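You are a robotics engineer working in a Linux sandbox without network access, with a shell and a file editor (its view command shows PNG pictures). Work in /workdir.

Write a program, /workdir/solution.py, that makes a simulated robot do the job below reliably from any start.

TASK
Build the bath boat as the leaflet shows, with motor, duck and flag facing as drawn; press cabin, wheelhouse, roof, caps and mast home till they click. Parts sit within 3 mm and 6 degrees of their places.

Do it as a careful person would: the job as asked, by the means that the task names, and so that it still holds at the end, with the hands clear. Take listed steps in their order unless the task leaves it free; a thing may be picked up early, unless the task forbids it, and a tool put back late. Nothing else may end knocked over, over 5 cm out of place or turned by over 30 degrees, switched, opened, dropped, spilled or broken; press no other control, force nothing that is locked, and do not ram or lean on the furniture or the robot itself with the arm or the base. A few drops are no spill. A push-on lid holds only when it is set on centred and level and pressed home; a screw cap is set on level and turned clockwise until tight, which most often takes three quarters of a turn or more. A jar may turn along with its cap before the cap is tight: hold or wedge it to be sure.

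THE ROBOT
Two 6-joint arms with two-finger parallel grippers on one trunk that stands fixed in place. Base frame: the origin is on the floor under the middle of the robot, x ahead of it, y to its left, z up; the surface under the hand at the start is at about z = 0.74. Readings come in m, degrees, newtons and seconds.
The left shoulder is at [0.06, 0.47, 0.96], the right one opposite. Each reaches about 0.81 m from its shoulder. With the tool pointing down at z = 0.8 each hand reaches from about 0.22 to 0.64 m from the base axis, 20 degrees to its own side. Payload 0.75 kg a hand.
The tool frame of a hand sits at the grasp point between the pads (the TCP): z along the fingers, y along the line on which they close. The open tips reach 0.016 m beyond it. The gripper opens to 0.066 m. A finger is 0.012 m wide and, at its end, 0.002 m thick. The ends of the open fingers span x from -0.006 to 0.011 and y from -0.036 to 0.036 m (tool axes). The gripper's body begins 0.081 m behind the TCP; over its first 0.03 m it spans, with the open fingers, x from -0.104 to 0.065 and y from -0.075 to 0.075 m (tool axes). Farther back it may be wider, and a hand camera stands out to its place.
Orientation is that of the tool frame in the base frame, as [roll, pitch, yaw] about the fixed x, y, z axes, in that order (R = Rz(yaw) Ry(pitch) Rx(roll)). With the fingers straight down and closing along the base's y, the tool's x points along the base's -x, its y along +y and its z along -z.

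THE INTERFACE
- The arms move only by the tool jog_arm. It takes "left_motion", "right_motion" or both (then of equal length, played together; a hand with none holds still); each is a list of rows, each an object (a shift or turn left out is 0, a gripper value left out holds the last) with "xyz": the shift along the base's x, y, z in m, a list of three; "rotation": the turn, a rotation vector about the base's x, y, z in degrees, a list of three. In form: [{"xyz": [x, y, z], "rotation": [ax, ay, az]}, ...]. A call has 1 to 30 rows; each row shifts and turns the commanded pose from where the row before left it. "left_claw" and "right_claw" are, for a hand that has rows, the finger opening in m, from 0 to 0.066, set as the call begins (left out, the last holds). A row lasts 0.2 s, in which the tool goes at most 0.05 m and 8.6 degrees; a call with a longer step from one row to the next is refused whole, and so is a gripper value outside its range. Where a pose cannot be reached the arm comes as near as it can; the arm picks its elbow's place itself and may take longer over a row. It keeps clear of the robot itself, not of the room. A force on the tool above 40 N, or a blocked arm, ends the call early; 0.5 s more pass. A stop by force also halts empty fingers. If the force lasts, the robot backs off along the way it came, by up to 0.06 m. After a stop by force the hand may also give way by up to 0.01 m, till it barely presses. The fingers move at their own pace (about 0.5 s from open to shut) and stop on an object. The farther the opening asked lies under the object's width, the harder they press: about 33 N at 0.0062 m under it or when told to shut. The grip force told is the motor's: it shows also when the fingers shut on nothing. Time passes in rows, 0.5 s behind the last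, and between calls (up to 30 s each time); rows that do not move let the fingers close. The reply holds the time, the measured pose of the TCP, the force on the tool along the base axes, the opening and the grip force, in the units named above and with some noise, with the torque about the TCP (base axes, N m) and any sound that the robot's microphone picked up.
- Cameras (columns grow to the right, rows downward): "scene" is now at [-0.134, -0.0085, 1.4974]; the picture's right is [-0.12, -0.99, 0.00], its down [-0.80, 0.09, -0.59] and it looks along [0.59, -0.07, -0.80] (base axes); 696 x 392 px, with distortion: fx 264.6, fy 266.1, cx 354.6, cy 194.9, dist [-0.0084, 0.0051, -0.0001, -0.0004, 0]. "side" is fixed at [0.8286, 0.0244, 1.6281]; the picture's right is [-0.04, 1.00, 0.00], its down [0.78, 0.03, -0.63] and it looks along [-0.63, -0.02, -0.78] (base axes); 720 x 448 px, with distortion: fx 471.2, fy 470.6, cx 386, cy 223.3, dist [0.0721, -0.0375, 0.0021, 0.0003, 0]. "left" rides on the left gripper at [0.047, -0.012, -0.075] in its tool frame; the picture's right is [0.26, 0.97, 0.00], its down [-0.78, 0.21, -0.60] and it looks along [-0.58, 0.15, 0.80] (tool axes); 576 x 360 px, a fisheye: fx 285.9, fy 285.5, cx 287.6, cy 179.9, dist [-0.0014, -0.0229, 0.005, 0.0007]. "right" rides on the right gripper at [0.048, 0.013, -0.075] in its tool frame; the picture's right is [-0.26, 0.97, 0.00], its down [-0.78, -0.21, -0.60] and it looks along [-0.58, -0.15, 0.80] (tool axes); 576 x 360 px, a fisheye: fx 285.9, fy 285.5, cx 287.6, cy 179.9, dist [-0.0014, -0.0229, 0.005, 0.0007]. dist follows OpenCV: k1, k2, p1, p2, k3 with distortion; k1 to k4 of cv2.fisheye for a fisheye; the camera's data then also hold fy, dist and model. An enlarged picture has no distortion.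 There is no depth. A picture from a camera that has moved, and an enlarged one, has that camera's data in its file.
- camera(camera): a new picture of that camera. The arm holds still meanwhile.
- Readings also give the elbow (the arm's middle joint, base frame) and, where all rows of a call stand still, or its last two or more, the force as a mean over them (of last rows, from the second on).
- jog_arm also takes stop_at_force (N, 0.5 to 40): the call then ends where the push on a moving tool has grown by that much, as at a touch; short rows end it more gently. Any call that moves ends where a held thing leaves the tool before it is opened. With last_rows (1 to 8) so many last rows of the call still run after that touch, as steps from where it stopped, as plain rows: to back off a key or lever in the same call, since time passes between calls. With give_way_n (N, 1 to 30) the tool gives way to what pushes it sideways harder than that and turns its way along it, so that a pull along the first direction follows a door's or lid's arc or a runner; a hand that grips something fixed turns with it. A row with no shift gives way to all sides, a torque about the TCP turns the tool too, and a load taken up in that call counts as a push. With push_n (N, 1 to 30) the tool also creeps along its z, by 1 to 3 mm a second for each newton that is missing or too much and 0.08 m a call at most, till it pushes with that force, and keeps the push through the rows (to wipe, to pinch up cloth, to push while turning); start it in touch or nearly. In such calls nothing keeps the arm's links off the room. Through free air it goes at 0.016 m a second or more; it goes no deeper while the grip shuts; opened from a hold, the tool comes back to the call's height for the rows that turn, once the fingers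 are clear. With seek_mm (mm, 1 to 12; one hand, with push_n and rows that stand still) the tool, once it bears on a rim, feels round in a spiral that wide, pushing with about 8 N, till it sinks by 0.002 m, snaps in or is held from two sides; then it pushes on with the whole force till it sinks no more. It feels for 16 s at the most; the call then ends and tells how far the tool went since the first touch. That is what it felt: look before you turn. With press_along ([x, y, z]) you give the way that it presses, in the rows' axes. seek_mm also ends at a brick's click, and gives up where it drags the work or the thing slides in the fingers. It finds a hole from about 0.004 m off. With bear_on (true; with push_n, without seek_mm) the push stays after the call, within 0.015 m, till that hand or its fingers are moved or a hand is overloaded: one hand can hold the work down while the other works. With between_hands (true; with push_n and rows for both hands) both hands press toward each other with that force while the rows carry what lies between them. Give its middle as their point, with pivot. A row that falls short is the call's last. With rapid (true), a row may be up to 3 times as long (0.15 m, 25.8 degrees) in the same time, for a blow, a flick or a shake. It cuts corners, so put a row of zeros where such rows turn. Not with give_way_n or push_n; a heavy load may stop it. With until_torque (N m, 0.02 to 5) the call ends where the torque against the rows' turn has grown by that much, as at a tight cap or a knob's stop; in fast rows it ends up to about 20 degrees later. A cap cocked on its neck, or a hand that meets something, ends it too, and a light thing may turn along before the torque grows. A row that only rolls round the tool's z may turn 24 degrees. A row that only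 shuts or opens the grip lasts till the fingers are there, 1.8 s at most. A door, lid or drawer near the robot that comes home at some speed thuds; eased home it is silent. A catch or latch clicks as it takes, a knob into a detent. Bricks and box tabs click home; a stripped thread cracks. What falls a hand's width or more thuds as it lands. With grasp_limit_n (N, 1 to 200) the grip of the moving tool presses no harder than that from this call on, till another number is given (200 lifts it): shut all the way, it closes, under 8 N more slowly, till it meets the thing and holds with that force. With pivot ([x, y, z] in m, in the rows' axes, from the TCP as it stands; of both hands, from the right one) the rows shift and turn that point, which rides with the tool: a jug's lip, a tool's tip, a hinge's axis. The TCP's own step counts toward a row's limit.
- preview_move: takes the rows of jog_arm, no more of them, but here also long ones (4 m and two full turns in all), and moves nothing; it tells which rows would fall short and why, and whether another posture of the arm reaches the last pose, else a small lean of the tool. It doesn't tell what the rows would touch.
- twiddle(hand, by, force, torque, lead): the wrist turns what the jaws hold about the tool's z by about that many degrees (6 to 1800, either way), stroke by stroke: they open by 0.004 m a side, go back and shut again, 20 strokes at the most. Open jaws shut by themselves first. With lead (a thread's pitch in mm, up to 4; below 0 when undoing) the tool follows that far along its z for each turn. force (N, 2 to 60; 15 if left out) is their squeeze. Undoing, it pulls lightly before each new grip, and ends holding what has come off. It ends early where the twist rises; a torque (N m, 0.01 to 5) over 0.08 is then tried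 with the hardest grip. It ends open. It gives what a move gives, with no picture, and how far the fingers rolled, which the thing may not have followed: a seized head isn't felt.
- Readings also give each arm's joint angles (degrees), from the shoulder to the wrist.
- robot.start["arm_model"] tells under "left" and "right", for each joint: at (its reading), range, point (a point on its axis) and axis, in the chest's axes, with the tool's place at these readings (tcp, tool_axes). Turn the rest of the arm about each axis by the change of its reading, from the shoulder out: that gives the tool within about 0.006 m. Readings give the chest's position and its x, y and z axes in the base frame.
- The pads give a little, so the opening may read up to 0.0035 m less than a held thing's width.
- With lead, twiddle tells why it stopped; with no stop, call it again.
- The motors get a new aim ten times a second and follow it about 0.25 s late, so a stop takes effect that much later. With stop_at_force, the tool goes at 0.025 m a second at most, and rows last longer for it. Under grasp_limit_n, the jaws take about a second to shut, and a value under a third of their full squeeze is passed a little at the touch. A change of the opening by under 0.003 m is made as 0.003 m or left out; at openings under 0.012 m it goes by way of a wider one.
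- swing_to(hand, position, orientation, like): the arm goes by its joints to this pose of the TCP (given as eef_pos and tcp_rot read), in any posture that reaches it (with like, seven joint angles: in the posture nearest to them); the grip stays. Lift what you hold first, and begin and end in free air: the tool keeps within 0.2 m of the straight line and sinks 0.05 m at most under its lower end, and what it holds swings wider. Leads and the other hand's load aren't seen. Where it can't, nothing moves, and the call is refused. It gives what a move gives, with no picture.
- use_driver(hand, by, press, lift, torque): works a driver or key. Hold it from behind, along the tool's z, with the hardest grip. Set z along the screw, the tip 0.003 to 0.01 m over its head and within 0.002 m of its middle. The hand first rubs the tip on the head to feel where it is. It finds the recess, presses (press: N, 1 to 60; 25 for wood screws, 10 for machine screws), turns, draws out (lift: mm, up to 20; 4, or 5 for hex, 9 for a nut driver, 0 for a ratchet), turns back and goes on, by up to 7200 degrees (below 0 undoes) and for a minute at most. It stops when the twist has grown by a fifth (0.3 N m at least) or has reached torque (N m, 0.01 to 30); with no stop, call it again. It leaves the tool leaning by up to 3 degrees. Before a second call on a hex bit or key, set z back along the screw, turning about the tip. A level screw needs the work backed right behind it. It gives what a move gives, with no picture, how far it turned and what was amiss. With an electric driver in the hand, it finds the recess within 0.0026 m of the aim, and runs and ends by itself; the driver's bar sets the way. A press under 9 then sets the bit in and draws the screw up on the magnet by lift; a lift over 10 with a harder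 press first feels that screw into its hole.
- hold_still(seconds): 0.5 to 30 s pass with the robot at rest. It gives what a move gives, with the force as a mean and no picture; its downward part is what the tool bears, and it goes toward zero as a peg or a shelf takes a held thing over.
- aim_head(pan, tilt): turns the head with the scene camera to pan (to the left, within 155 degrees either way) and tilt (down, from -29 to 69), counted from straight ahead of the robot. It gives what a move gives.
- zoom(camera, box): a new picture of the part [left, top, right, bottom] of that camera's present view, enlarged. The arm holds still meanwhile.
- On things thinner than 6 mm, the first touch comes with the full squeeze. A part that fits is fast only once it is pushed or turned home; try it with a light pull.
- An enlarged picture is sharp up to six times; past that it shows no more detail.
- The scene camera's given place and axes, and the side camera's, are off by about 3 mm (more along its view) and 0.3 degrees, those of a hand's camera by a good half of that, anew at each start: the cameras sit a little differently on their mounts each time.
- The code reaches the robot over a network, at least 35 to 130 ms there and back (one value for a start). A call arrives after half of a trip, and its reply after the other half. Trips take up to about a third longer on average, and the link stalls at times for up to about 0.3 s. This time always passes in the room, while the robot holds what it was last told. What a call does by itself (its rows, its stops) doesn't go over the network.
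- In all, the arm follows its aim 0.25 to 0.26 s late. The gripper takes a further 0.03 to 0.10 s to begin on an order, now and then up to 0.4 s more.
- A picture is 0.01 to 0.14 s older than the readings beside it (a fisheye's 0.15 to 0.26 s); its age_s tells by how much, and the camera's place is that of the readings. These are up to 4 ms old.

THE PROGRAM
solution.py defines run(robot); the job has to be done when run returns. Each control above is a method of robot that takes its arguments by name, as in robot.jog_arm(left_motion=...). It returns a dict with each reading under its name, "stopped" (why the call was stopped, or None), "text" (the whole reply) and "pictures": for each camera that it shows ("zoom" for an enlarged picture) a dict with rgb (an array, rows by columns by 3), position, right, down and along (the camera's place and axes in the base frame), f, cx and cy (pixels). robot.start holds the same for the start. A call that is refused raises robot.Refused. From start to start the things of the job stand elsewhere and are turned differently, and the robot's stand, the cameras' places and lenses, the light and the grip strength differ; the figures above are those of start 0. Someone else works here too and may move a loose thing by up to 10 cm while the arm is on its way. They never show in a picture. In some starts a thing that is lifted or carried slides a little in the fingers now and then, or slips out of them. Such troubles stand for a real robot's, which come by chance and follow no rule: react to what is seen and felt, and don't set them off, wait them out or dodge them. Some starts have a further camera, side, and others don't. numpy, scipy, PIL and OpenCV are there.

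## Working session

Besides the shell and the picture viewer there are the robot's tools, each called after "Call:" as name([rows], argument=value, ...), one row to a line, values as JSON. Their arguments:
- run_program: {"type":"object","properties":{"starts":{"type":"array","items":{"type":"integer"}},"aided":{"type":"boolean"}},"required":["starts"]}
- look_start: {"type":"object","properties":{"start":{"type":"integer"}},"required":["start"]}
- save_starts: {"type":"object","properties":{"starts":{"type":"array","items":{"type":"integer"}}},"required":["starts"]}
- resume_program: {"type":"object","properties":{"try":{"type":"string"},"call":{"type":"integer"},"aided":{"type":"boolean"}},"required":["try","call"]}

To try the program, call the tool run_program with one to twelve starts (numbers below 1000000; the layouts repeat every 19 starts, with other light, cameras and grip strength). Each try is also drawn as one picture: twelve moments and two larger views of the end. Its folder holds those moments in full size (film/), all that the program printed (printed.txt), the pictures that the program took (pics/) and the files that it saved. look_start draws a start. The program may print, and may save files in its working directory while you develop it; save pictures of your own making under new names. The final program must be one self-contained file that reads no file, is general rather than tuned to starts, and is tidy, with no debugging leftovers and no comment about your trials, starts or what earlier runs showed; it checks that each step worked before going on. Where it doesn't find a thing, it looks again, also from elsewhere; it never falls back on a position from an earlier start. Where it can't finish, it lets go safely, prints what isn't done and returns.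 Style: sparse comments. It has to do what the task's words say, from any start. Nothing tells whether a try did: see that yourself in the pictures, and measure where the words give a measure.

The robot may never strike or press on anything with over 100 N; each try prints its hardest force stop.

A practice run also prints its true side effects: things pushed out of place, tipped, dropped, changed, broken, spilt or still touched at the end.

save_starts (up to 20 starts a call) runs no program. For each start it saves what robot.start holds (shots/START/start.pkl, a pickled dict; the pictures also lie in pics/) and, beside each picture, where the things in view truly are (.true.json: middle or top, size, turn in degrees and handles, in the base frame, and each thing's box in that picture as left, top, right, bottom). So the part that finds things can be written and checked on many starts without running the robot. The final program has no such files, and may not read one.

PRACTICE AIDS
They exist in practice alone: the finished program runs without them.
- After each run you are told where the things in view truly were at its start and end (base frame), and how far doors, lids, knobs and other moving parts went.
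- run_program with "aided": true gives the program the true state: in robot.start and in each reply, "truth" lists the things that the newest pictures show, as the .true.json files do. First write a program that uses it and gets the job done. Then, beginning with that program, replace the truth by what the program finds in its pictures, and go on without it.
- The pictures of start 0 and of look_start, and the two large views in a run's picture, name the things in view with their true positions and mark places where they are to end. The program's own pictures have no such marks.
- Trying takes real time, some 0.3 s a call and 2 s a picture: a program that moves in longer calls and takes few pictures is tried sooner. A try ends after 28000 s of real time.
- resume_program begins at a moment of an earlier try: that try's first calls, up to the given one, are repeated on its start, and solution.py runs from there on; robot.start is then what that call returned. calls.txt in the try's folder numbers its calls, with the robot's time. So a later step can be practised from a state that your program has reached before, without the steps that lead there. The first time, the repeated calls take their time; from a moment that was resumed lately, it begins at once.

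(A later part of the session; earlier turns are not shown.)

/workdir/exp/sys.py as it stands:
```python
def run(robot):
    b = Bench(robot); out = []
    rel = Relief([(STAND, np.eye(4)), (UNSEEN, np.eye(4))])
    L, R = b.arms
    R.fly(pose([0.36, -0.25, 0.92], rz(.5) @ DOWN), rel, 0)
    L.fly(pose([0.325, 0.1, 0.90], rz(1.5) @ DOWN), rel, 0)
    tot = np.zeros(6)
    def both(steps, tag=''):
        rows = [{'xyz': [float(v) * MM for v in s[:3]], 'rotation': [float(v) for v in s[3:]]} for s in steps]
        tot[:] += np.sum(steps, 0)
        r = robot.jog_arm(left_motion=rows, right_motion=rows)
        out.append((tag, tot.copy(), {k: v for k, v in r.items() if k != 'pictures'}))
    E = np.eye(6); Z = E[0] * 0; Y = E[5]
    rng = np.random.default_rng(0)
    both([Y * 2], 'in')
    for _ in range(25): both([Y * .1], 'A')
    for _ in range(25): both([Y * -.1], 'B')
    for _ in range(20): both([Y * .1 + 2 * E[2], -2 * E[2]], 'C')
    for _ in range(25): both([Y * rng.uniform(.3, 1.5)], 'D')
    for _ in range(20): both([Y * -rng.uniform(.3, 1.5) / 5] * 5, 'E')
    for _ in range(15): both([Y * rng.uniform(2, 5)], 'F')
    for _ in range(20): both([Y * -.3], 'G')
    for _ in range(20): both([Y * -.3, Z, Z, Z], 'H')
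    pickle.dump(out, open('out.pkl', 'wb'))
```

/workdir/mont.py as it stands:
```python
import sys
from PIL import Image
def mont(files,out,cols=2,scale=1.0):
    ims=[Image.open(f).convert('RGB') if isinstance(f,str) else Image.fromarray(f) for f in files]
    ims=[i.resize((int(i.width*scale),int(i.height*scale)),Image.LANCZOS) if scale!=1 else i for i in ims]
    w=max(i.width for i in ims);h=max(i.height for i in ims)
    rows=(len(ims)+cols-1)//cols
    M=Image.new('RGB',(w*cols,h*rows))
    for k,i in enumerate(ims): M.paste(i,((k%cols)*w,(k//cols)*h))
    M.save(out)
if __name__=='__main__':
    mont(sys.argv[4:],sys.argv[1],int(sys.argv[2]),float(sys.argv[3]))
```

```bash
cd /workdir; cat src/c_parts.py; sed -n 120,200p hooks.py
```

```text
# ---------------------------------------------------------------- the kit

def hull_shape():
    half = [(-80, -42), (55.4, -42), (85.5, -35), (110.5, -19)]
    outline = np.array(half + [(125.4, 0)] + [(x, -y) for x, y in half[::-1]])
    pockets = [rect(-47.1, -13.1, -13, 13), circle(12, 18.2)]
    s = Shape().loft([level(outline, 0), level(outline, 30)], BLUE)
    s.cover(outline, 30, BLUE, pockets).cover(outline, 0, BLUE, up=False)
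    for pocket in pockets:
        s.loft([level(pocket, 30), level(pocket, 14)], BLUE).cover(pocket, 14, BLUE)
    for x, y in itertools.product((-56.9, 40.9), (-21.7, 21.7)):
        s.prism([(square(2.95, x, y), 30), (square(2.95, x, y), 34.2), (square(1.5, x, y), 37.3)], BLUE)
    s.lathe([(7.8, 30), (7.8, 46.3), (4.4, 46.3), (4.4, 30), (0, 30)], BLUE, pose([90.4, 0, 0]))
    for y in ((-32.1, -26.2), (26.2, 32.1)):
        s.box(-125.7, -80, *y, 12.8, 31.1, BLUE)
        for foot, tip in (((-125.7, -116.2), (-125.7, -119)), ((-108.9, -99.5), (-106.1, -99.5))):
            s.prism([(rect(*foot, *y), 31.1), (rect(*foot, *y), 40.1), (rect(*tip, *y), 45.3)], BLUE)
    rail = outline + 0.55 * unit(outline - np.c_[np.minimum(outline[:, 0], 70), np.zeros(9)])
    rail[[0, -1], 0] += 1.5
    for a, b in zip(rail, rail[1:]):
        s.lathe([(1.2, 0), (1.2, norm(b - a))], WHITE, pose([*a, 22.3], align(EZ, np.r_[b - a, 0])), n=12)
    return s


def motor_shape():
    body = rect(-16, 16, -12, 12)
    gear = circle(1, n=24) * np.where(np.arange(24) % 2, 7.1, 5.8)[:, None] - [7, 0]
    s = Shape().prism([(rect(-14.5, 14.5, -10.5, 10.5), 0), (body, 3), (body, 30)], GREEN)
    return s.loft([level(gear, 30), level(gear, 32.3), level(0 * gear - [7, 0], 32.3)], WHITE)


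def ballast_shape():
    return Shape().lathe([(0, 0), (9.5, 0), (11, 1.5), (11, 28.8), (9.5, 30.3), (0, 30.3)], STEEL)


def wheel_shape():
    s = Shape().lathe([(5.5, -19), (5.5, 19)], RED, n=16)
    for T in (None, pose(R=rx(math.pi))):
        s.lathe([(0, 19.1), (27, 19.1), (27, 22), (0, 22)], RED, T, n=40)
        s.lathe([(3, 22), (3, 34.5), (2.4, 35), (0, 35)], STEEL, T, n=16)
    for k in range(8):
        s.box(4, 26, -1, 1, -19.1, 19.1, RED, pose(R=rz(k * 45 * DEG)))
    return s


def cabin_shape():
    outer, inner = rect(-55, 55, -28, 28), rect(-52.3, 52.3, -25.3, 25.3)
    s = Shape().loft([level(inner, 23), level(inner, 0), level(outer, 0), level(outer, 26)], WHITE)
    s.cover(outer, 26, WHITE).cover(inner, 23, WHITE, up=False)
    for x in (-40, -10):
        s.lathe([(3.9, 26), (3.9, 78), (2.8, 79.2), (0, 79.2)], WHITE, pose([x, 0, 0]), n=20)
    for x, side in itertools.product(range(-40, 41, 20), (1, -1)):
        s.lathe([(5, 0), (0, 0)], NAVY, pose([x, side * 28.2, 13], rx(-side * 90 * DEG)), n=16)
    return s


def deck_shape():
    corners = np.repeat([[52, 23], [-52, 23], [-52, -23], [52, -23]], 5, 0)
    a = (np.arange(20) // 5 + np.arange(20) % 5 / 4) * 90 * DEG
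    outline = corners + 6 * np.c_[np.cos(a), np.sin(a)]
    holes = [circle(4.5, x, n=20) for x in (-40, -10)]
    s = Shape().loft([level(outline, 0), level(outline, 8)], BROWN, smooth=True)
    s.cover(outline, 8, BROWN, holes).cover(outline, 0, BROWN, holes, up=False)
    for hole in holes:
        s.loft([level(hole, 8), level(hole, 0)], BROWN)
    s.prism([(square(13.8, 34), 8), (square(13.8, 34), 11.9), (square(12.4, 34), 13.9)], BROWN)
    return s.lathe([(3, 13.9), (3, 20.8), (1.7, 22), (0, 22)], BROWN, pose([34, 0, 0]), n=16)


def duck_shape():
    s = Shape().lathe([(0, 9), (3.4, 9), (3.4, 1), (4.4, 0), (8.4, 0), (8.4, 1)], YELLOW, n=24)
    s.lathe([(8.4, 1), (8.4, 8.5), (8, 12), (5.6, 14.6), (4, 15)], YELLOW, smooth=True, n=24)
    s.lathe([(4, 14.5), (6.8, 16.5), (7.3, 19), (6.8, 21.6), (4.2, 24.8)], YELLOW, smooth=True, n=24)
    s.lathe([(0, 24.8), (5.4, 24.8), (5.4, 27.1), (0, 27.1)], WHITE, n=24)
    for y in (-3.6, 3.6):
        s.lathe([(0, -1), (0.8, -0.5), (0.8, 0.5), (0, 1)], BLACK, pose([5.85, y, 21.2]), smooth=True, n=8)
    return s.box(5, 10.8, -2.8, 2.8, 17.2, 19.3, ORANGE)


def wheelhouse_shape():
    s = Shape()
    for low, high in ((0, 16), (36.2, 42)):
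        s.loft([level(square(a), z) for a, z in ((14.25, low), (17, low), (17, high), (14.25, high), (14.25, low))], WHITE)
    for k in range(4):
        s.box(13.1, 17, 13.1, 17, 16, 36.2, WHITE, pose(R=rz(k * 90 * DEG)))
    return s


def roof_shape():
    s = Shape().prism([(square(20), 6.4), (square(20), 13.8), (square(18.8), 15)], RED)
    return s.prism([(square(12.5), 0), (square(14), 2), (square(14), 6.4)], RED)


def funnel_shape():
    profile = [(5.2, 0), (11, 0), (11, 12.85), (11, 23.15), (11, 36), (5.2, 36), (4.4, 35), (4.4, 1), (5.2, 0)]
    return Shape().lathe(profile, lambda k, _: RED if k == 2 else BLACK)


def cap_shape():
    profile = [(0, 9.5), (4.2, 9.5), (4.2, 1), (5.2, 0), (12, 0), (12, 12.4), (11.6, 12.9), (7.9, 12.9), (0, 12.9)]
    return Shape().lathe(profile, lambda k, _: BLACK if k == 7 else ORANGE)


def ring_shape():
    profile = [(13.67 + 5.07 * math.cos(a), 5.05 + 5.07 * math.sin(a)) for a in np.arange(17) * 22.5 * DEG]
    return Shape().lathe(profile, lambda _, i: WHITE if i % 9 < 3 else ORANGE, smooth=True, n=36)


def mast_shape():
    flag = np.array([[-3.6, 70.4], [-3.6, 90], [-28.1, 80]])
    s = Shape().lathe([(0, 0), (2.6, 0), (3.9, 1.2), (3.9, 38), (8.5, 38), (8.5, 52), (3.9, 52),
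                       (3.9, 91.4), (3.3, 92), (0, 92)], WHITE, n=20)
    return s.prism([(flag, -0.85), (flag, 0.85)], GREEN, pose(R=rx(90 * DEG)))


def board_shape(rails):
    s = Shape().box(-135, 135, -125, 125, 0, 8, GREY)
    if rails:
        return s.box(50, 100, 88, 92, 8, 14, GREY).box(50, 100, 48, 52, 8, 14, GREY)
    return s.lathe([(8.5, 8), (8.5, 24), (4.5, 24), (4.5, 8)], GREY, pose([93, -86, 0]), n=16)


def tray_shape():
    s = Shape().box(-130, 130, -84, 84, 0, 8, WHITE)
    for y in (-63, -21, 21, 63):
        s.box(-103, -72, y - 7, y + 7, 8, 20, ANY)
    return s


def leaflet_shape():
    return Shape().prism([(rect(0, 3, -210, 210), z) for z in range(0, 298, 27)], WHITE, pose([0, 0, 1.5], ry(30 * DEG)))


def stand_shape():
    s = Shape().box(-240, 178, -605, 605, 600, 835, HAND)
    for y in (-470, 470):
        s.lathe([(110, 835), (110, 882), (88, 882), (88, 910), (65, 910), (65, 970), (0, 970)], HAND, pose([60, y, 0]), n=16)
    return s


# A finger's sections: z, then from and to along the tool's x, and outward from its pad.
FINGER = np.array([(-81, -12, 30, 6, 27), (-70, -17, 30.5, 6, 30), (-61, -22, 32, 6, 32), (-56, -24, 33.5, 6, 32),
                   (-51, -23, 30, 6, 31), (-46, -22, 23.5, 6, 28), (-41, -21.2, 20.2, 5.5, 27),
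                   (-25, -15.6, 17.0, 3.96, 19.86), (16, -1.2, 8.85, 0, 1.55)])


def finger_shape(side):
    s = Shape().prism([(rect(a, b, *sorted((side * c, side * d))), z) for z, a, b, c, d in FINGER], HAND)
    s.box(-22, 5, *sorted((side * 6, side * 28)), -81, -56, HAND).done()
    s.edges = s.edges[s.points[s.edges[:, :2], 2].min(1) > -0.026]
    s.creased = np.zeros(len(s.edges), bool)
    return s


def slab(profile, y0, y1):
    """A block of the hand, from its outline in the tool's x and z."""
    outline = np.array(profile, float)
    outline = outline[ConvexHull(outline).vertices]
    return Shape().prism([(outline, -y1), (outline, -y0)], HAND, pose(R=rx(90 * DEG))).done()


FINGERS = {side: finger_shape(side) for side in (1, -1)}
HOUSING = [slab([(-27, -81), (40, -81), (46, -108), (-32, -108)], -77, 77),
           slab([(-36, -108), (24, -108), (30, -210), (-30, -210)], -30, 30),
           slab([(-102, -97), (-112, -121), (-72, -143), (-33, -136), (-33, -120)], -24, 24)]
LENS = {side: slab([(57, -68), (67, -84), (48, -100), (38, -84)], -13 * side - 14, -13 * side + 14) for side in (1, -1)}
BACKDROP = Shape().box(0, 1200, -1000, 1000, 690, 700, WOOD).done()
UNSEEN = Shape().box(178, 800, -800, 800, 700, 860, ANY).done()
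STAND = stand_shape().done()


def tipped(lean, side=0):
    """The direction, in a part's own axes, that points down when it lies so."""
    return rz(side * DEG) @ np.array([math.sin(lean * DEG), 0, -math.cos(lean * DEG)])


def about(point, R):
    return pose(np.multiply(point, MM), R) @ pose(np.multiply(point, -MM))


class Grip:
    """Where the fingertips pinch a part, along which line, and how wide it is there."""

    def __init__(self, point, axis, width, builds=True, cost=0.0):
        self.point, self.axis, self.width = np.multiply(point, MM), np.array(axis, float), width * MM
        self.builds, self.cost = builds, cost


def all_round(z, width, **more):
    return [Grip([0, 0, z], rz(a * DEG) @ EY, width, **more) for a in range(0, 180, 15)]


def both_ways(z, along_x, along_y, **more):
    return [Grip([0, 0, z], EX, along_x, **more), Grip([0, 0, z], EY, along_y, **more)]


def end_to_end(length, spots=((0, 0),)):
    """A way out for a part that lies where it cannot be taken by its sides."""
    return [Grip([x, y, length / 2], EZ, length, builds=False, cost=3.0) for x, y in spots]


class Kind:
    """rests: how it can lie, best way first. folds: turns about z in which it looks the same, and in which it fits.

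    twins: turns after which it looks nearly the same."""

    def __init__(self, name, shape, paint, grips=(), rests=((0, 0),), folds=(1, 1), flips=False, twins=()):
        self.name, self.shape, self.paint, self.grips = name, shape.done(), paint, grips
        self.rests = [tipped(*rest) for rest in rests]
        self.folds, self.twins, self.rolls = folds[0], twins, len(grips) >= 12
        self.fits = [pose(R=rz(2 * math.pi * k / folds[1])) for k in range(folds[1])]
        if flips:
            self.fits += [S @ about(self.shape.middle / MM, rx(math.pi)) for S in self.fits]


def spins(*degrees):
    return [pose(R=rz(a * DEG)) for a in degrees]


SIDES = [(90, a) for a in range(0, 360, 90)]
HULL = Kind("hull", hull_shape(), BLUE,
            [Grip([-2.4, 0, 24], EX, 21.4)] + [Grip([18.2, y, 24], EY, 32, cost=0.5) for y in (-26, 26)])
TOWED_HULL = Kind("hull", hull_shape(), BLUE,
                  [Grip([90.4, 0, 41], rz(a * DEG) @ EY, 15.6) for a in range(0, 180, 15)]
                  + [Grip([x, y, 26], EY, 5.9, cost=0.5) for x in (-90, -104, -120) for y in (-29.15, 29.15)])
MOTOR = Kind("motor", motor_shape(), GREEN,
             both_ways(21.5, 32, 24) + both_ways(16, 32, 24, builds=False) + end_to_end(30, [(8, 0)]),
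             [(0, 0), *SIDES, (180, 0)],
             twins=[about([0, 0, 15], ry(a * 90 * DEG) @ rz(b * math.pi)) for a in range(4) for b in (0, 1)][1:])
BALLAST = Kind("ballast", ballast_shape(), STEEL,
               all_round(21.5, 22) + all_round(8.5, 22) + all_round(15, 22, builds=False) + end_to_end(30.3),
               [(0, 0), (90, 0)], (24, 24), True)
WHEEL = Kind("paddle wheel", wheel_shape(), RED,
             [Grip(rz(a * DEG) @ [19.5, 0, 0], EZ, 44) for a in range(0, 360, 15)]
             + all_round(29, 6, builds=False) + all_round(-29, 6, builds=False),
             [(90, 0), (90, 22), (26, 0), (26, 22)], (8, 24), True, spins(15, 30))
CABIN = Kind("cabin", cabin_shape(), WHITE,
             [Grip([0, 0, 14], EY, 56)] + [Grip([-25, 0, z], EX, 37.8, builds=False) for z in (40, 52)],
             [(0, 0), (90, 90), (90, 270)], twins=spins(180) + [about([0, 0, 13], turn(math.pi)) for turn in (rx, ry)])
DECK = Kind("deck", deck_shape(), BROWN, [Grip([x, 0, 5], EY, 58, cost=abs(x) / 20) for x in (0, -20, 20)]
            + [Grip([34, 0, 19.3], rz(a * DEG) @ EX, 6, builds=False) for a in (0, -25, 25)],
            twins=spins(180))
DUCK = Kind("duck", duck_shape(), YELLOW, all_round(6, 16.6) + all_round(9, 16.6, builds=False) + end_to_end(27.1),
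            [(0, 0)] + [(97, a) for a in range(60, 301, 60)])
DUCK_TURNS = spins(*range(0, 360, 5))
WHEELHOUSE = Kind("wheelhouse", wheelhouse_shape(), WHITE,
                  both_ways(10, 34, 34) + end_to_end(42, [(15.6, 0), (0, 15.6), (-15.6, 0), (0, -15.6)]),
                  [(0, 0), (90, 0), (180, 0)], (4, 4), twins=[about([0, 0, 21], rx(math.pi))])
ROOF = Kind("roof", roof_shape(), RED, both_ways(10.5, 40, 40), [(0, 0), (90, 0), (180, 0)], (4, 4))
FUNNEL = Kind("funnel", funnel_shape(), BLACK, all_round(22, 22) + all_round(14, 22) + end_to_end(36),
              [(0, 0), (90, 0)], (24, 24), True)
CAP = Kind("cap", cap_shape(), ORANGE, all_round(6, 24) + all_round(9, 24, cost=0.3) + end_to_end(12.9),
           [(0, 0), (90, 0), (180, 0)], (24, 24), twins=[about([0, 0, 6.45], rx(math.pi))])
RING = Kind("life ring", ring_shape(), ORANGE, all_round(5, 36.4) + all_round(6.3, 36.4, cost=1.0),
            [(0, 0)], (4, 24), True, spins(30, 60))
MAST = Kind("mast", mast_shape(), WHITE,
            all_round(45, 17) + [grip for z in (27, 61) for grip in all_round(z, 7.8, builds=False, cost=1.0)],
            [(90, a) for a in (80, 110, 250, 280)],
            twins=[about([0, 0, 45], rx(a * DEG) @ rz(b * DEG)) for a in (0, 180) for b in range(0, 360, 40)][1:])
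BOARDS = [Kind("board", board_shape(rails), GREY) for rails in (True, False)]
TRAY = Kind("cable tray", tray_shape(), WHITE)
LEAFLET = Kind("leaflet", leaflet_shape(), WHITE)


class Seat:
    """Where a part belongs on its mate, and whether it clicks.

    Heights above that: entry, where it first touches; caught, where it is surely in; clear, where it has room.
    play: how far it can slide there across the boat."""

    def __init__(self, kind, mate, place, entry, clicks=False, R=None, clear=0, bite=2.8, play=0):
        self.kind, self.mate, self.local, self.clicks = kind, mate, pose(np.multiply(place, MM), R), clicks
        self.entry, self.caught, self.clear, self.play = np.multiply([entry, entry - bite, max(entry, clear), play], MM)


WHEEL_SEAT = Seat(WHEEL, HULL, (-112.5, 0, 34.1), 14, R=rx(90 * DEG), clear=38, play=4.2)
DECK_SEAT = Seat(DECK, CABIN, (0, 0, 26), 53)
DUCK_SEAT = Seat(DUCK, DECK, (34, 0, 14), 8)
STEPS = [Seat(MOTOR, HULL, (-30.1, 0, 14), 16), Seat(BALLAST, HULL, (18.2, 0, 14), 16), WHEEL_SEAT,
         Seat(CABIN, HULL, (-8, 0, 30), 7.5, True, clear=16, bite=4.3), DECK_SEAT, DUCK_SEAT,
         Seat(WHEELHOUSE, DECK, (34, 0, 8), 6, True, clear=24), Seat(ROOF, WHEELHOUSE, (0, 0, 35.6), 6.4, True),
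         Seat(FUNNEL, CABIN, (-40, 0, 34), 45), Seat(FUNNEL, CABIN, (-10, 0, 34), 45),
         Seat(CAP, CABIN, (-40, 0, 70), 9.2, True), Seat(CAP, CABIN, (-10, 0, 70), 9.2, True),
         Seat(RING, HULL, (90.4, 0, 30), 16), Seat(MAST, HULL, (90.4, 0, 30), 16, True)]
        for i, v in enumerate(BOARDS): d[f'B{i}'] = v; d[f'B{i}.shape'] = v.shape
        return d
    def save_state(s, name):
        ids = {id(v): n for n, v in singletons().items()}; ids[id(s.robot)] = 'robot'
        class P(pickle.Pickler):
            def persistent_id(self, o): return ids.get(id(o))
        view, s.view = getattr(s, 'view', None), None
        with open(name, 'wb') as f: P(f).dump((s, STATE['calls'], STATE['n'], STATE.get('step')))
        s.view = view
    def load_state(name, robot):
        d = singletons(); d['robot'] = robot
        class U(pickle.Unpickler):
            def persistent_load(self, n): return d[n]
        s, STATE['calls'], STATE['n'], STATE['step'] = U(open(name, 'rb')).load()
        return s
    def before_install(s, seat):
        STATE['step'] = STEPS.index(seat); log(f"STEP {STATE['step']} {seat.kind.name} call {STATE['calls']}")
        try: save_state(s, f"ck{STATE['step']:02d}.pkl")
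        except Exception as e: log('no checkpoint', repr(e))
    wrap_method(Builder, 'install', None, before_install)
    def after_held(s, r, arm, part, mate=None):
        if arm.held and STATE.get('placing'): log('    in hand', *mmdeg(gap(inv(s.hold.grasp), arm.held.local)), 'offset', np.round(STATE['placing'].offset / MM, 1).tolist(), f"tilt {STATE['placing'].tilt / DEG:.1f}")
    wrap_method(Builder, 'inspect', after_held)
for extra in globals().get('MORE_HOOKS', []): extra()
_run = run
def run(robot):
    t0 = time.time()
    try: _run(Proxy(robot))
    except Exception: log(traceback.format_exc()); print(traceback.format_exc()[-700:])
    pickle.dump(SENDS, open('sends.pkl', 'wb'))
    print(f"done {len(STATE.get('done', []))} calls {STATE['calls']} looks {STATE['n']} real {time.time() - t0:.0f}s cpu {time.process_time():.0f}s")
```

```bash
cd /workdir; ls runs/052_start20 | grep -E "look14|boat"; python3 mont.py t.png 2 0.8 runs/052_start20/look13[5-8].jpg; sed -n '/^\[946\]/,$p' runs/052_start21/log.txt | grep -vE " go p| miss" | cut -c1-200 | head -70
```

```text
boat0518.pkl
boat0928.pkl
look140.jpg
look140.pkl
look141.jpg
look141.pkl
look142.jpg
look142.pkl
look143.jpg
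look143.pkl
look144.jpg
look144.pkl
look145.jpg
look145.pkl
look146.jpg
look146.pkl
[946]   r grip 0.0 -> 0.0 F [11, 18, 3] 22.7
[946] LOSE cap
[965]   search cap True [0.242, 0.115, 0.754] tilt 180
[965] SITS cap False [28.3, -157.8, -91.2] [175.5, -36.6, 0.0]
[965] PLAN cap left final False cost 14.5 lean 40->50 w24 goal [0.324, 0.15, 0.76]  t 0
[965] PICK cap
[967]   LOOK 135 l ['cap']
[968]     fit cap          ok  e0.73 p2.4 n300 m0 [-0.3, 0.1, -0.2] [1.0, 2.5, -0.0]
[968]     = cap at [0.2444, 0.1149, 0.7556] yaw -177.4 tilt 172.9 sd [0.8, 0.8, 0.9] [6.3, 6.5, 0.3] true [0.246, 0.115, 0.754] -59.0 180
[970]   l grip 34.0 -> 33.8 F [-9, 8, 3] 0.1
[971]   LOOK 136 l ['cap']
[972]     fit cap          ok  e0.64 p2.1 n300 m0 [-0.1, 0.0, -0.3] [-0.1, -0.1, -0.0]
[972]     = cap at [0.2446, 0.1147, 0.7549] yaw -177.7 tilt 179.9 sd [0.3, 0.3, 0.7] [0.5, 0.5, 0.3] true [0.246, 0.115, 0.754] -59.0 180
[979]   l grip 0.0 -> 22.8 F [5, -4, 0] 28.6
[981] SETDOWN cap
[984]   LOOK 137 l ['cap']
[985]     fit hull         ok  e0.37 p1.8 n300 m2 [-1.7, 0.5, -0.3] [0.2, 0.1, -0.3]
[985]     fit cap          ok  e0.59 p1.9 n300 m1 [-0.3, 0.1, 0.3] [-0.0, -0.5, 1.4]
[985]     = cap at [0.3354, 0.1473, 0.7887] yaw 35.0 tilt 89.5 sd [0.7, 0.2, 0.3] [0.3, 0.9, 0.9] true [0.335, 0.147, 0.788] -88.0 90
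[985]     in hand [-0.4, -0.0, 0.4] [-1.6, 1.9, 0.0] offset [5.5, -2.6, 28.7] tilt 0.6
[987]   LOOK 138 l ['cap']
[988]     fit hull         ok  e0.42 p1.6 n300 m6 [1.1, -0.1, 0.8] [-0.1, 0.1, 0.2]
[988]     fit cap          ok  e0.58 p1.8 n300 m1 [0.5, 0.2, -0.2] [0.0, 0.6, 1.3]
[988]     = cap at [0.3304, 0.1476, 0.7718] yaw -132.5 tilt 90.2 sd [0.7, 0.2, 0.3] [0.3, 1.0, 0.9] true [0.33, 0.147, 0.771] -88.0 90
[988]     in hand [-0.4, -0.1, 0.4] [-2.3, 2.3, -0.8] offset [0.4, -2.4, 11.8] tilt 0.3
[990]   RELEASE at 0.5
[991]   l grip 34.0 -> 33.7 F [1, -3, 3] 0.1
[994]   l grip 66.0 -> 65.8 F [2, -6, -7] 0.0
[994]   LOOK 139 l ['cap']
[995]     fit hull         ok  e0.45 p1.7 n300 m6 [-1.0, 0.1, 0.4] [0.0, 0.4, -0.0]
[995]     fit cap          ok  e0.64 p1.8 n300 m1 [0.1, 1.2, -0.3] [0.0, -0.2, -0.1]
[995]     = cap at [0.3296, 0.153, 0.76] yaw -72.4 tilt 89.9 sd [0.7, 0.2, 0.3] [0.3, 0.4, 0.8] true [0.329, 0.153, 0.76] -91.0 90
[995] SITS cap False [-66.3, -148.1, -86.1] [-45.0, -78.3, -0.0]
[995] PLAN cap left final False cost 6.9 lean 40->50 w24 goal [0.37, 0.2, 0.748]  t 0
[995] PICK cap
[998]   LOOK 140 l ['cap']
[999]     fit cap          ok  e0.47 p1.8 n300 m1 [-1.2, 0.3, -0.5] [0.1, 0.2, -0.9]
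[999]     turn_to cap [12.8, -0.4, 0.8] [-2.8, -5.3, -179.5]
[999]     fit cap          ok  e0.47 p1.4 n300 m0 [0.2, -0.0, 0.5] [-0.2, -0.8, -0.5]
[999]     = cap at [0.3289, 0.1531, 0.7601] yaw -95.4 tilt 89.8 sd [0.3, 0.3, 0.7] [0.3, 0.5, 0.8] true [0.329, 0.153, 0.76] -91.0 90
[999] SITS cap False [-65.8, -148.7, -86.0] [45.9, 76.7, 0.0]
[999] PLAN cap left final False cost 7.2 lean 50->40 w24 goal [0.37, 0.2, 0.748]  t 0
[999] PICK cap
[1002]   LOOK 141 l ['cap']
[1003]     fit hull         ok  e0.50 p1.6 n300 m2 [-0.2, -0.0, 0.5] [-0.1, 0.3, 0.1]
[1003]     fit cap          ok  e0.43 p0.2 n300 m0 [0.6, 0.1, -0.4] [-0.0, 0.2, 0.1]
[1003]     turn_to cap [-12.1, 0.3, -0.1] [2.6, 8.8, 179.6]
[1003]     fit cap          ok  e0.65 p1.8 n300 m0 [0.0, -0.0, -0.0] [0.0, 0.0, -0.0]
[1003]     = cap at [0.3303, 0.1532, 0.76] yaw -91.5 tilt 90.0 sd [0.6, 0.2, 0.4] [0.3, 0.4, 0.8] true [0.329, 0.153, 0.76] -91.0 90
[1003] SITS cap False [-67.0, -148.0, -86.1] [-45.5, -78.1, -0.0]
[1003] PLAN cap left final False cost 6.9 lean 40->50 w24 goal [0.37, 0.2, 0.748]  t 0
[1003] PICK cap
[1006]   LOOK 142 l ['cap']
[1007]     fit cap          ok  e0.49 p1.8 n300 m1 [-1.5, 0.2, -0.1] [0.1, 0.3, -0.4]
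[1007]     turn_to cap [12.9, -0.4, 0.8] [-1.3, -10.5, -179.7]
[1007]     fit cap          ok  e0.47 p1.4 n300 m0 [0.0, -0.0, 0.7] [-0.1, 0.7, -0.2]
[1007]     = cap at [0.3294, 0.1533, 0.76] yaw -95.5 tilt 89.7 sd [0.3, 0.3, 0.7] [0.3, 0.5, 0.8] true [0.329, 0.153, 0.76] -91.0 90
[1007] SITS cap False [-66.3, -148.7, -86.0] [45.6, 76.8, 0.0]
[1007] PLAN cap left final False cost 7.3 lean 50->40 w24 goal [0.37, 0.2, 0.748]  t 0
[1007] PICK cap
[1010]   LOOK 143 l ['cap']
[1011]     fit hull         ok  e0.49 p1.7 n300 m2 [-0.1, -0.2, 0.3] [-0.1, 0.3, -0.0]
[1011]     fit cap          ok  e0.45 p0.2 n300 m0 [0.6, 0.0, -0.4] [0.0, 0.2, 0.2]
[1011]     turn_to cap [-12.1, 0.2, -0.1] [2.6, 14.5, 179.2]
[1011]     fit cap          ok  e0.65 p1.8 n300 m0 [0.0, 0.0, -0.0] [0.0, -0.0, 0.0]
[1011]     = cap at [0.3307, 0.1529, 0.7599] yaw -90.7 tilt 90.0 sd [0.6, 0.2, 0.4] [0.3, 0.4, 0.8] true [0.329, 0.153, 0.76] -91.0 90
[1011] SITS cap False [-67.1, -147.7, -86.2] [-45.2, -78.2, -0.0]
[1011] PLAN cap left final False cost 6.7 lean 40->50 w24 goal [0.37, 0.2, 0.748]  t 0
[1011] PICK cap
[1014]   LOOK 144 l ['cap']
```

```bash
cd /workdir; python3 mont.py t.png 2 0.8 runs/052_start21/look14[01].jpg runs/052_start20/look13[67].jpg; cat src/f_find.py; cat src/l_belief.py | sed -n '/^class Thing/,$p'
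```

```text
# ---------------------------------------------------------------- finding things

TABLE = 0.74
BOARD_TOP = TABLE + 0.008
FLAT = [kind.shape for kind in (*BOARDS, TRAY)]


def doubts(shift, rise, tilt, turn):
    return np.diag(np.square([shift * MM, shift * MM, rise * MM, tilt * DEG, tilt * DEG, turn * DEG]))


def region(x0, x1, y0, y1):
    return lambda P: (P[..., 0] > x0) & (P[..., 0] < x1) & (P[..., 1] > y0) & (P[..., 1] < y1)


def ground(P, bodies, grown=0.0):
    """The height of the table, or of a board on it, under these points."""
    z = np.full(P.shape[:-1], TABLE)
    for shape, T in bodies:
        if shape in FLAT:
            z[np.all(np.abs(apply(inv(T), P)[..., :2]) < shape.high[:2] + grown, -1)] = BOARD_TOP
    return z


def grounded(view, shape, T, others):
    """The pose slid along its line of sight until it touches what is under it."""
    sight = middle(shape, T) - view.T[:3, 3]
    for _ in range(2):
        P = apply(T, shape.convex)
        T = shifted(T, sight * (ground(P, others, -0.003) - P[:, 2]).max() / min(sight[2], -0.2 * norm(sight)))
    return T


def likely_places(view, kind, others, allowed, count):
    """Spots on the table where there is much of the kind's paint and edges that nothing known explains."""
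    pixel = view.project(view.on_plane(view.size / 2, TABLE))[1] / view.f
    size = np.cbrt(np.prod(kind.shape.high - kind.shape.low) * max(1.0, kind.shape.radius / 0.05))
    small = view.reduced(np.clip(size / pixel / 14, 1, 8))
    grid = np.dstack(np.meshgrid(*(np.arange(n) for n in small.size)))
    places = small.on_plane(grid, TABLE + 0.015)
    covered, lined = np.zeros((2, *grid.shape[:2]), np.uint8)
    for shape, T in others:
        uv = small.project(apply(T, shape.points))[0].clip(-5000, 5000).round().astype(np.int32)
        cv2.polylines(lined, list(uv[shape.quads]), True, 1, 6)
        for quad in uv[shape.quads] if shape not in FLAT[:2] else ():
            cv2.fillConvexPoly(covered, quad, 1)
    free = allowed(places) & (cv2.dilate(covered, np.ones((3, 3))) == 0)
    width = size / pixel * small.f / view.f
    paint = np.maximum(colour_odds()[kind.paint][small.bins()], 0) * free
    interest = cv2.GaussianBlur(paint, (0, 0), width * 0.35)
    if kind.shape.radius < 0.1:
        interest *= cv2.GaussianBlur(np.abs(small.grain()) ** 4 * (free & (lined == 0)), (0, 0), width * 0.35)
    peaks = np.flatnonzero((interest == cv2.dilate(interest, np.ones((int(width * 0.7) | 1,) * 2))) & (interest > 0.01))
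    return places.reshape(-1, 3)[peaks[np.argsort(-interest.ravel()[peaks])[:count]]]


def lying_poses(kind, place, others):
    shape = kind.shape
    round_it = level(circle(0.025, n=16), 0)
    slope = ground(place + round_it, others) @ np.cross(round_it, EZ)
    leans = [rot(unit(slope) * a * DEG) for a in (0, 15, 30)[:3 if norm(slope) > 1e-6 and shape.radius < 0.03 else 1]]
    for down in kind.rests:
        upright = abs(down[2]) > 0.99
        yaws = np.arange(0, 359 / (kind.folds if upright else 1), 6 if shape.radius > 0.1 else 15)
        for yaw, lean in itertools.product(yaws if kind.grips else range(-12, 13, 3), leans if upright else leans[:1]):
            R = lean @ rz(yaw * DEG) @ align(down, -EZ)
            height = -((shape.convex - shape.middle) @ R[2]).min()
            yield pose([*place[:2], TABLE + 0.004 + height] - R @ shape.middle, R)


def best_of(view, fit, rivals, doubt, margin=0.0):
    """The fit, or that of a rival pose if the picture clearly prefers it; reaching through the table counts against a pose."""
    shape = fit.start[0][0]

    def merit(f):
        through = max(0.0, TABLE - 0.004 - apply(f.T, shape.convex)[:, 2].min())
        return f.edges + 0.6 * f.paint + margin * (f is fit) - 40 * through

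    return max([fit] + [Fit(view, [(shape, T)], doubt, fit.others, 6) for T in rivals], key=merit)


def fit_near(view, kind, place, others):
    """The best fit of a kind, lying in any way, round a place."""
    shape = kind.shape
    radius = shape.radius * view.f / view.project(place)[1]
    hiding = [(s, T) for s, T in others if s is STAND or s in FINGERS.values()
              or (s not in FLAT and norm(middle(s, T) - place) < s.radius + 1.5 * shape.radius + 0.02)]
    if shape in FLAT:
        hiding.append((BACKDROP, np.eye(4)))
    small = view.reduced(radius / (45 if shape.radius > 0.1 else 32 if shape.radius > 0.04 else 20))
    guesses = sorted((best_shift(small, [(shape, T)], hiding, 19) for T in lying_poses(kind, place, others)), key=lambda g: -g[0])
    doubt = doubts(20, 6, 0.6, 15) if shape.radius > 0.1 else doubts(20, 2, 15, 15)

    def fitted(T, reach, count):
        return Fit(view, [(shape, grounded(view, shape, T, others))], doubt, hiding, reach, count=count)

    fit = max((fitted(bodies[0][1], 3 * view.f / small.f + 3, 200) for _, bodies in guesses[:6]), key=lambda f: f.score)
    if fit.edges > 0.25:
        fit = fitted(fit.T, 8, 300)
        fit = best_of(view, fit, [fit.T @ turn for turn in kind.twins], doubt)
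    return fit


def fit_in_hand(view, body, tool, others):
    """The best fit of a part that has slid or swung between the pads."""
    shape, T = body
    small = view.reduced(shape.radius * view.f / view.project(middle(*body))[1] / 30)
    pinch = apply(tool, [PINCH, 0, 0.011]) / MM
    poses = [shifted(about(pinch, rot(tool[:3, 1] * a * DEG)) @ T, tool[:3, 2] * d * MM)
             for a in range(-40, 41, 8) for d in (-6, 0, 6)]
    guesses = sorted((best_shift(small, [(shape, P)], others, 12) for P in poses), key=lambda g: -g[0])
    return max((Fit(view, bodies, doubts(3, 3, 6, 6), others, 15) for _, bodies in guesses[:6]), key=lambda f: f.score)


def odd_spot(views, kind, boat, relief):
    """The spot just over the boat where the pictures show most of a kind's paint in place of the boat's own."""
    P = apply(boat[0][1], np.dstack(np.meshgrid(np.arange(-136, 137, 4), np.arange(-36, 37, 4), [0])).reshape(-1, 3) * MM)
    P[:, 2] = relief.maps[0].take(relief.cells(P)) + (kind.shape.high - kind.shape.low).min() / 2
    interest = 0
    for view, fingers in views:
        small = view.reduced(4)
        spots, paints = Drawing(small, boat + fingers, len(boat), 150).inside(30000)
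        bins, odd = small.bins()[spots[:, 1], spots[:, 0]], np.zeros(small.size[::-1], np.float32)
        odd[spots[:, 1], spots[:, 0]] = (colour_odds()[kind.paint, bins] - colour_odds()[paints, bins].clip(0)).clip(0)
        uv, z = small.project(P)
        odd = cv2.GaussianBlur(odd, (0, 0), 0.4 * kind.shape.radius * small.f / z.mean())
        interest += small.sample(odd, uv[None])[0]
    return P[np.argmax(interest)]


def fallen_poses(kind, place, relief):
    """Chance ways in which a kind may have come to lie on other things round a place."""
    shape, chance = kind.shape, np.random.default_rng()
    for down in kind.rests * 200:
        R = rot(chance.normal(0, 18 * DEG, 3)) @ rz(chance.uniform(0, 2 * math.pi)) @ align(down, -EZ)
        T = pose(place + chance.normal(0, 0.3 * shape.radius, 3) - R @ shape.middle, R)
        yield shifted(T, -relief.clearance(apply(T, surface(shape, 3)), 0)[0] * EZ)


def fit_among(view, kind, poses, others):
    """The best fit of a kind near any of these poses."""
    shape, doubt = kind.shape, doubts(6, 4, 15, 15)
    radius = shape.radius * view.f / view.project(middle(shape, poses[0]))[1]
    small = view.reduced(radius / (32 if shape.radius > 0.04 else 20))
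    guesses = sorted((best_shift(small, [(shape, T)], others, 10) for T in poses), key=lambda g: -g[0])
    fit = max((Fit(view, bodies, doubt, others, 3 * view.f / small.f + 3) for _, bodies in guesses[:12]), key=lambda f: f.score)
    return best_of(view, fit, [fit.T @ turn for turn in (np.eye(4), *kind.twins)], doubt)


def apart(shape, T, others):
    centre, thinnest = middle(shape, T), (shape.high - shape.low).min()
    return all(norm(middle(s, S) - centre) > 0.012
               and np.linalg.norm(apply(S, surface(s, 6)) - centre, axis=1).min() > min(0.35 * thinnest, 0.008)
               for s, S in others if s.radius < 0.14 and s not in FINGERS.values())


def mistakes(shape, T, wrong):
    return sum(norm(middle(shape, T) - spot) < 0.012 for spot in wrong)


def find(view, kind, others, allowed, count=10, wrong=()):
    """Fits of a kind among the allowed places, best first. wrong: spots where it was taken to be before."""
    def rank(fit):
        return fit.score - 0.3 * mistakes(kind.shape, fit.T, wrong)

    fits = []
    for place in likely_places(view, kind, others, allowed, count):
        fit = fit_near(view, kind, place, others)
        if apart(kind.shape, fit.T, others):
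            fits.append(fit)
            if fit.edges > 0.5 and rank(fit) > 0.7:
                break
    return sorted(fits, key=rank, reverse=True)


def beak_evidence(view, T, others):
    """For each turn of the duck about its axis: how well a beak there suits the picture."""
    small = view.reduced(view.f / view.project(middle(DUCK.shape, T))[1] / 2400)
    odds, evidence = colour_odds()[[ORANGE, YELLOW]][:, small.bins()], []
    for turn in DUCK_TURNS:
        drawing = Drawing(small, [(DUCK.shape, T @ turn)] + others, 1, 150)
        outline = drawing.outline(500)
        _, uv, _, across = outline.locate(small)
        x, y = uv.round().astype(int).T
        edges = (small.grain()[y, x] * (across[:, 0] - 1j * across[:, 1]) ** 2).real - 0.3
        spots, paints = drawing.inside(3000)
        orange, yellow = odds[:, spots[:, 1], spots[:, 0]]
        evidence.append(edges @ (outline.colours == ORANGE).any(1) / max(len(uv), 100)
                        + (orange - np.maximum(yellow, 0)) @ (paints == ORANGE) / max(len(spots), 1000))
    return np.array(evidence)
class Thing(Frame):
    """known: it is where it is believed to be. placed: it has been seen at all. sure: no twin pose is likelier."""

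    def __init__(self, belief, kind):
        super().__init__(belief, np.eye(4), np.eye(6), pivot=kind.shape.middle)
        self.kind, self.shape, self.name = kind, kind.shape, kind.name
        self.known = self.placed = self.sure = self.doubted = self.rested = self.built = self.snapped = False
        self.wrong, self.facing, self.missed = [], 0.0, False

    def rides_on(self, other):
        return self.parent is other or (isinstance(self.parent, Thing) and self.parent.rides_on(other))

    def loosen(self, doubt):
        axis = self.local[:3, 2] * (self.kind.folds == 24)
        keep = block_diag(np.eye(3), np.eye(3) - np.outer(axis, axis))
        super().loosen(keep @ doubt @ keep)

    @property
    def body(self):
        return self.shape, self.T

    @property
    def middle(self):
        return middle(self.shape, self.T)
```

View /workdir/t.png

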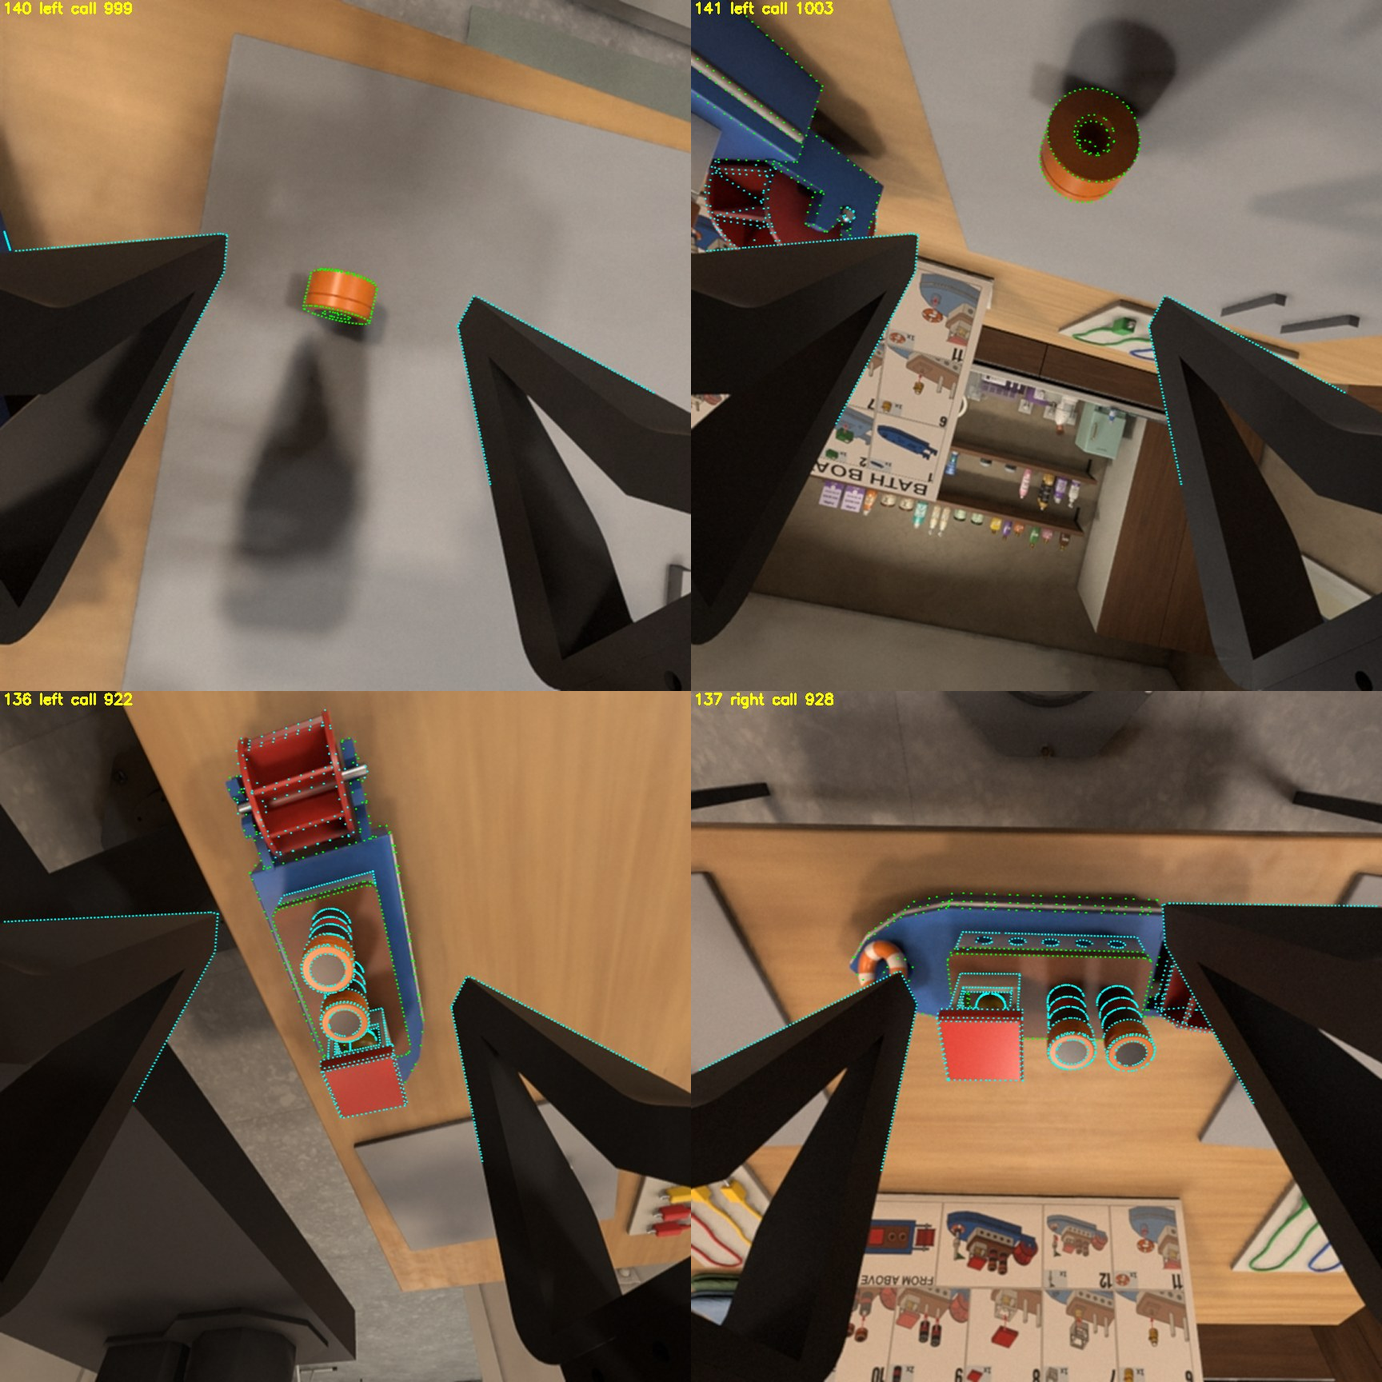

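```bash
cd /workdir; cat dev.py | head -40; cat ck.py | head -40; cat why4.py | head -50
```

```text
import os,sys,pickle,time,json,glob
from PIL import Image
for _f in sorted(glob.glob('/workdir/src/*.py')): exec(compile(open(_f).read(),_f,'exec'))
from mont import mont
np.set_printoptions(precision=2,suppress=True,linewidth=200)
def overlay(view,outs,size=420,pad=12,box=None,cols=((0,255,255),(255,0,255),(0,255,0),(255,255,0)),r=6):
    uvs=[view.project(o.P)[0] if hasattr(o,'P') else o for o in outs]
    al=np.vstack(uvs)
    if len(al)==0: al=np.array([[0,0],view.size])
    lo,hi=(al.min(0)-pad,al.max(0)+pad) if box is None else (np.array(box[:2]),np.array(box[2:]))
    c=(lo+hi)/2;a=(hi-lo).max()/2;s=size/(2*a)
    im=cv2.warpAffine(view.rgb,np.array([[s,0,-s*(c[0]-a)],[0,s,-s*(c[1]-a)]]),(size,size),flags=cv2.INTER_CUBIC)
    for k,uv in enumerate(uvs):
        for p in (uv-(c-a))*s:
            cv2.circle(im,(int(p[0]*16),int(p[1]*16)),r,cols[k%len(cols)],-1,cv2.LINE_AA,4)
    return im
def label(im,t):
    im=np.ascontiguousarray(im)
    cv2.putText(im,t,(3,13),0,0.45,(0,0,0),3);cv2.putText(im,t,(3,13),0,0.45,(255,255,255),1);return im
KINDS={'toy boat hull':HULL,'clockwork motor':MOTOR,'ballast weight':BALLAST,'paddle wheel':WHEEL,'boat cabin':CABIN,'upper deck':DECK,'duck captain':DUCK,'wheelhouse':WHEELHOUSE,'wheelhouse roof':ROOF,'boat funnel':FUNNEL,'funnel cap':CAP,'toy life ring':RING,'flag mast':MAST,'boat parts board':BOARDS[0],'boat trim board':BOARDS[1]}
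import pickle, sys, os, glob, numpy as np
G = {'__name__': 'sol'}
src = ''.join(open(f).read() for f in sorted(glob.glob('/workdir/src/*.py')))
exec(compile(src, 'sol', 'exec'), G); globals().update({k: v for k, v in G.items() if not k.startswith('__')})
np.set_printoptions(precision=2, suppress=True, linewidth=200)
def load(run, step):
    d = {'robot': None}
    for n, v in G.items():
        d[n] = v
        if isinstance(v, Kind): d[n + '.shape'] = v.shape
    for i, v in enumerate(BOARDS): d[f'B{i}'] = v; d[f'B{i}.shape'] = v.shape
    class U(pickle.Unpickler):
        def persistent_load(self, n): return d[n]
    return U(open(f'/workdir/runs/{run}/ck{step:02d}.pkl', 'rb')).load()[0]
from why2 import *
from mc import fix
def cases():
    b=fix(load('019_start24',0)); part=b.the(MOTOR); T=shifted(part.T,np.r_[[0.59,0.098]-part.middle[:2],0])
    yield '019_start24',0,b.things.index(part),T
    for f in sys.argv[1:]:
        for run,step,i,T,c in pickle.load(open(f,'rb')):
            if c is None: yield run,step,i,T
if __name__=='__main__':
  ims=[]
  for run,step,i,T in cases():
    b=fix(load(run,step));part=b.things[i];part.local=T
    m=b.next_move(part,STEPS[step])
    print('now',m and (round(m.cost,1),m.arm.name,m.final,'lean',round(angle((part.T@m.grasp)[:3,2],-EZ)/DEG),'w',m.width),end=' ')
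    if not m: ims.append(why(b,part,run[-7:]+' '+part.name))
    else: print(run,part.name,np.round(part.middle,3))
  ims+=[ims[0]*0]*(-len(ims)%4) if ims else []
  if ims: Image.fromarray(np.vstack([np.hstack(ims[k:k+4]) for k in range(0,len(ims),4)])).resize((1200,300*len(ims)//4)).save('/tmp/why.png')
```

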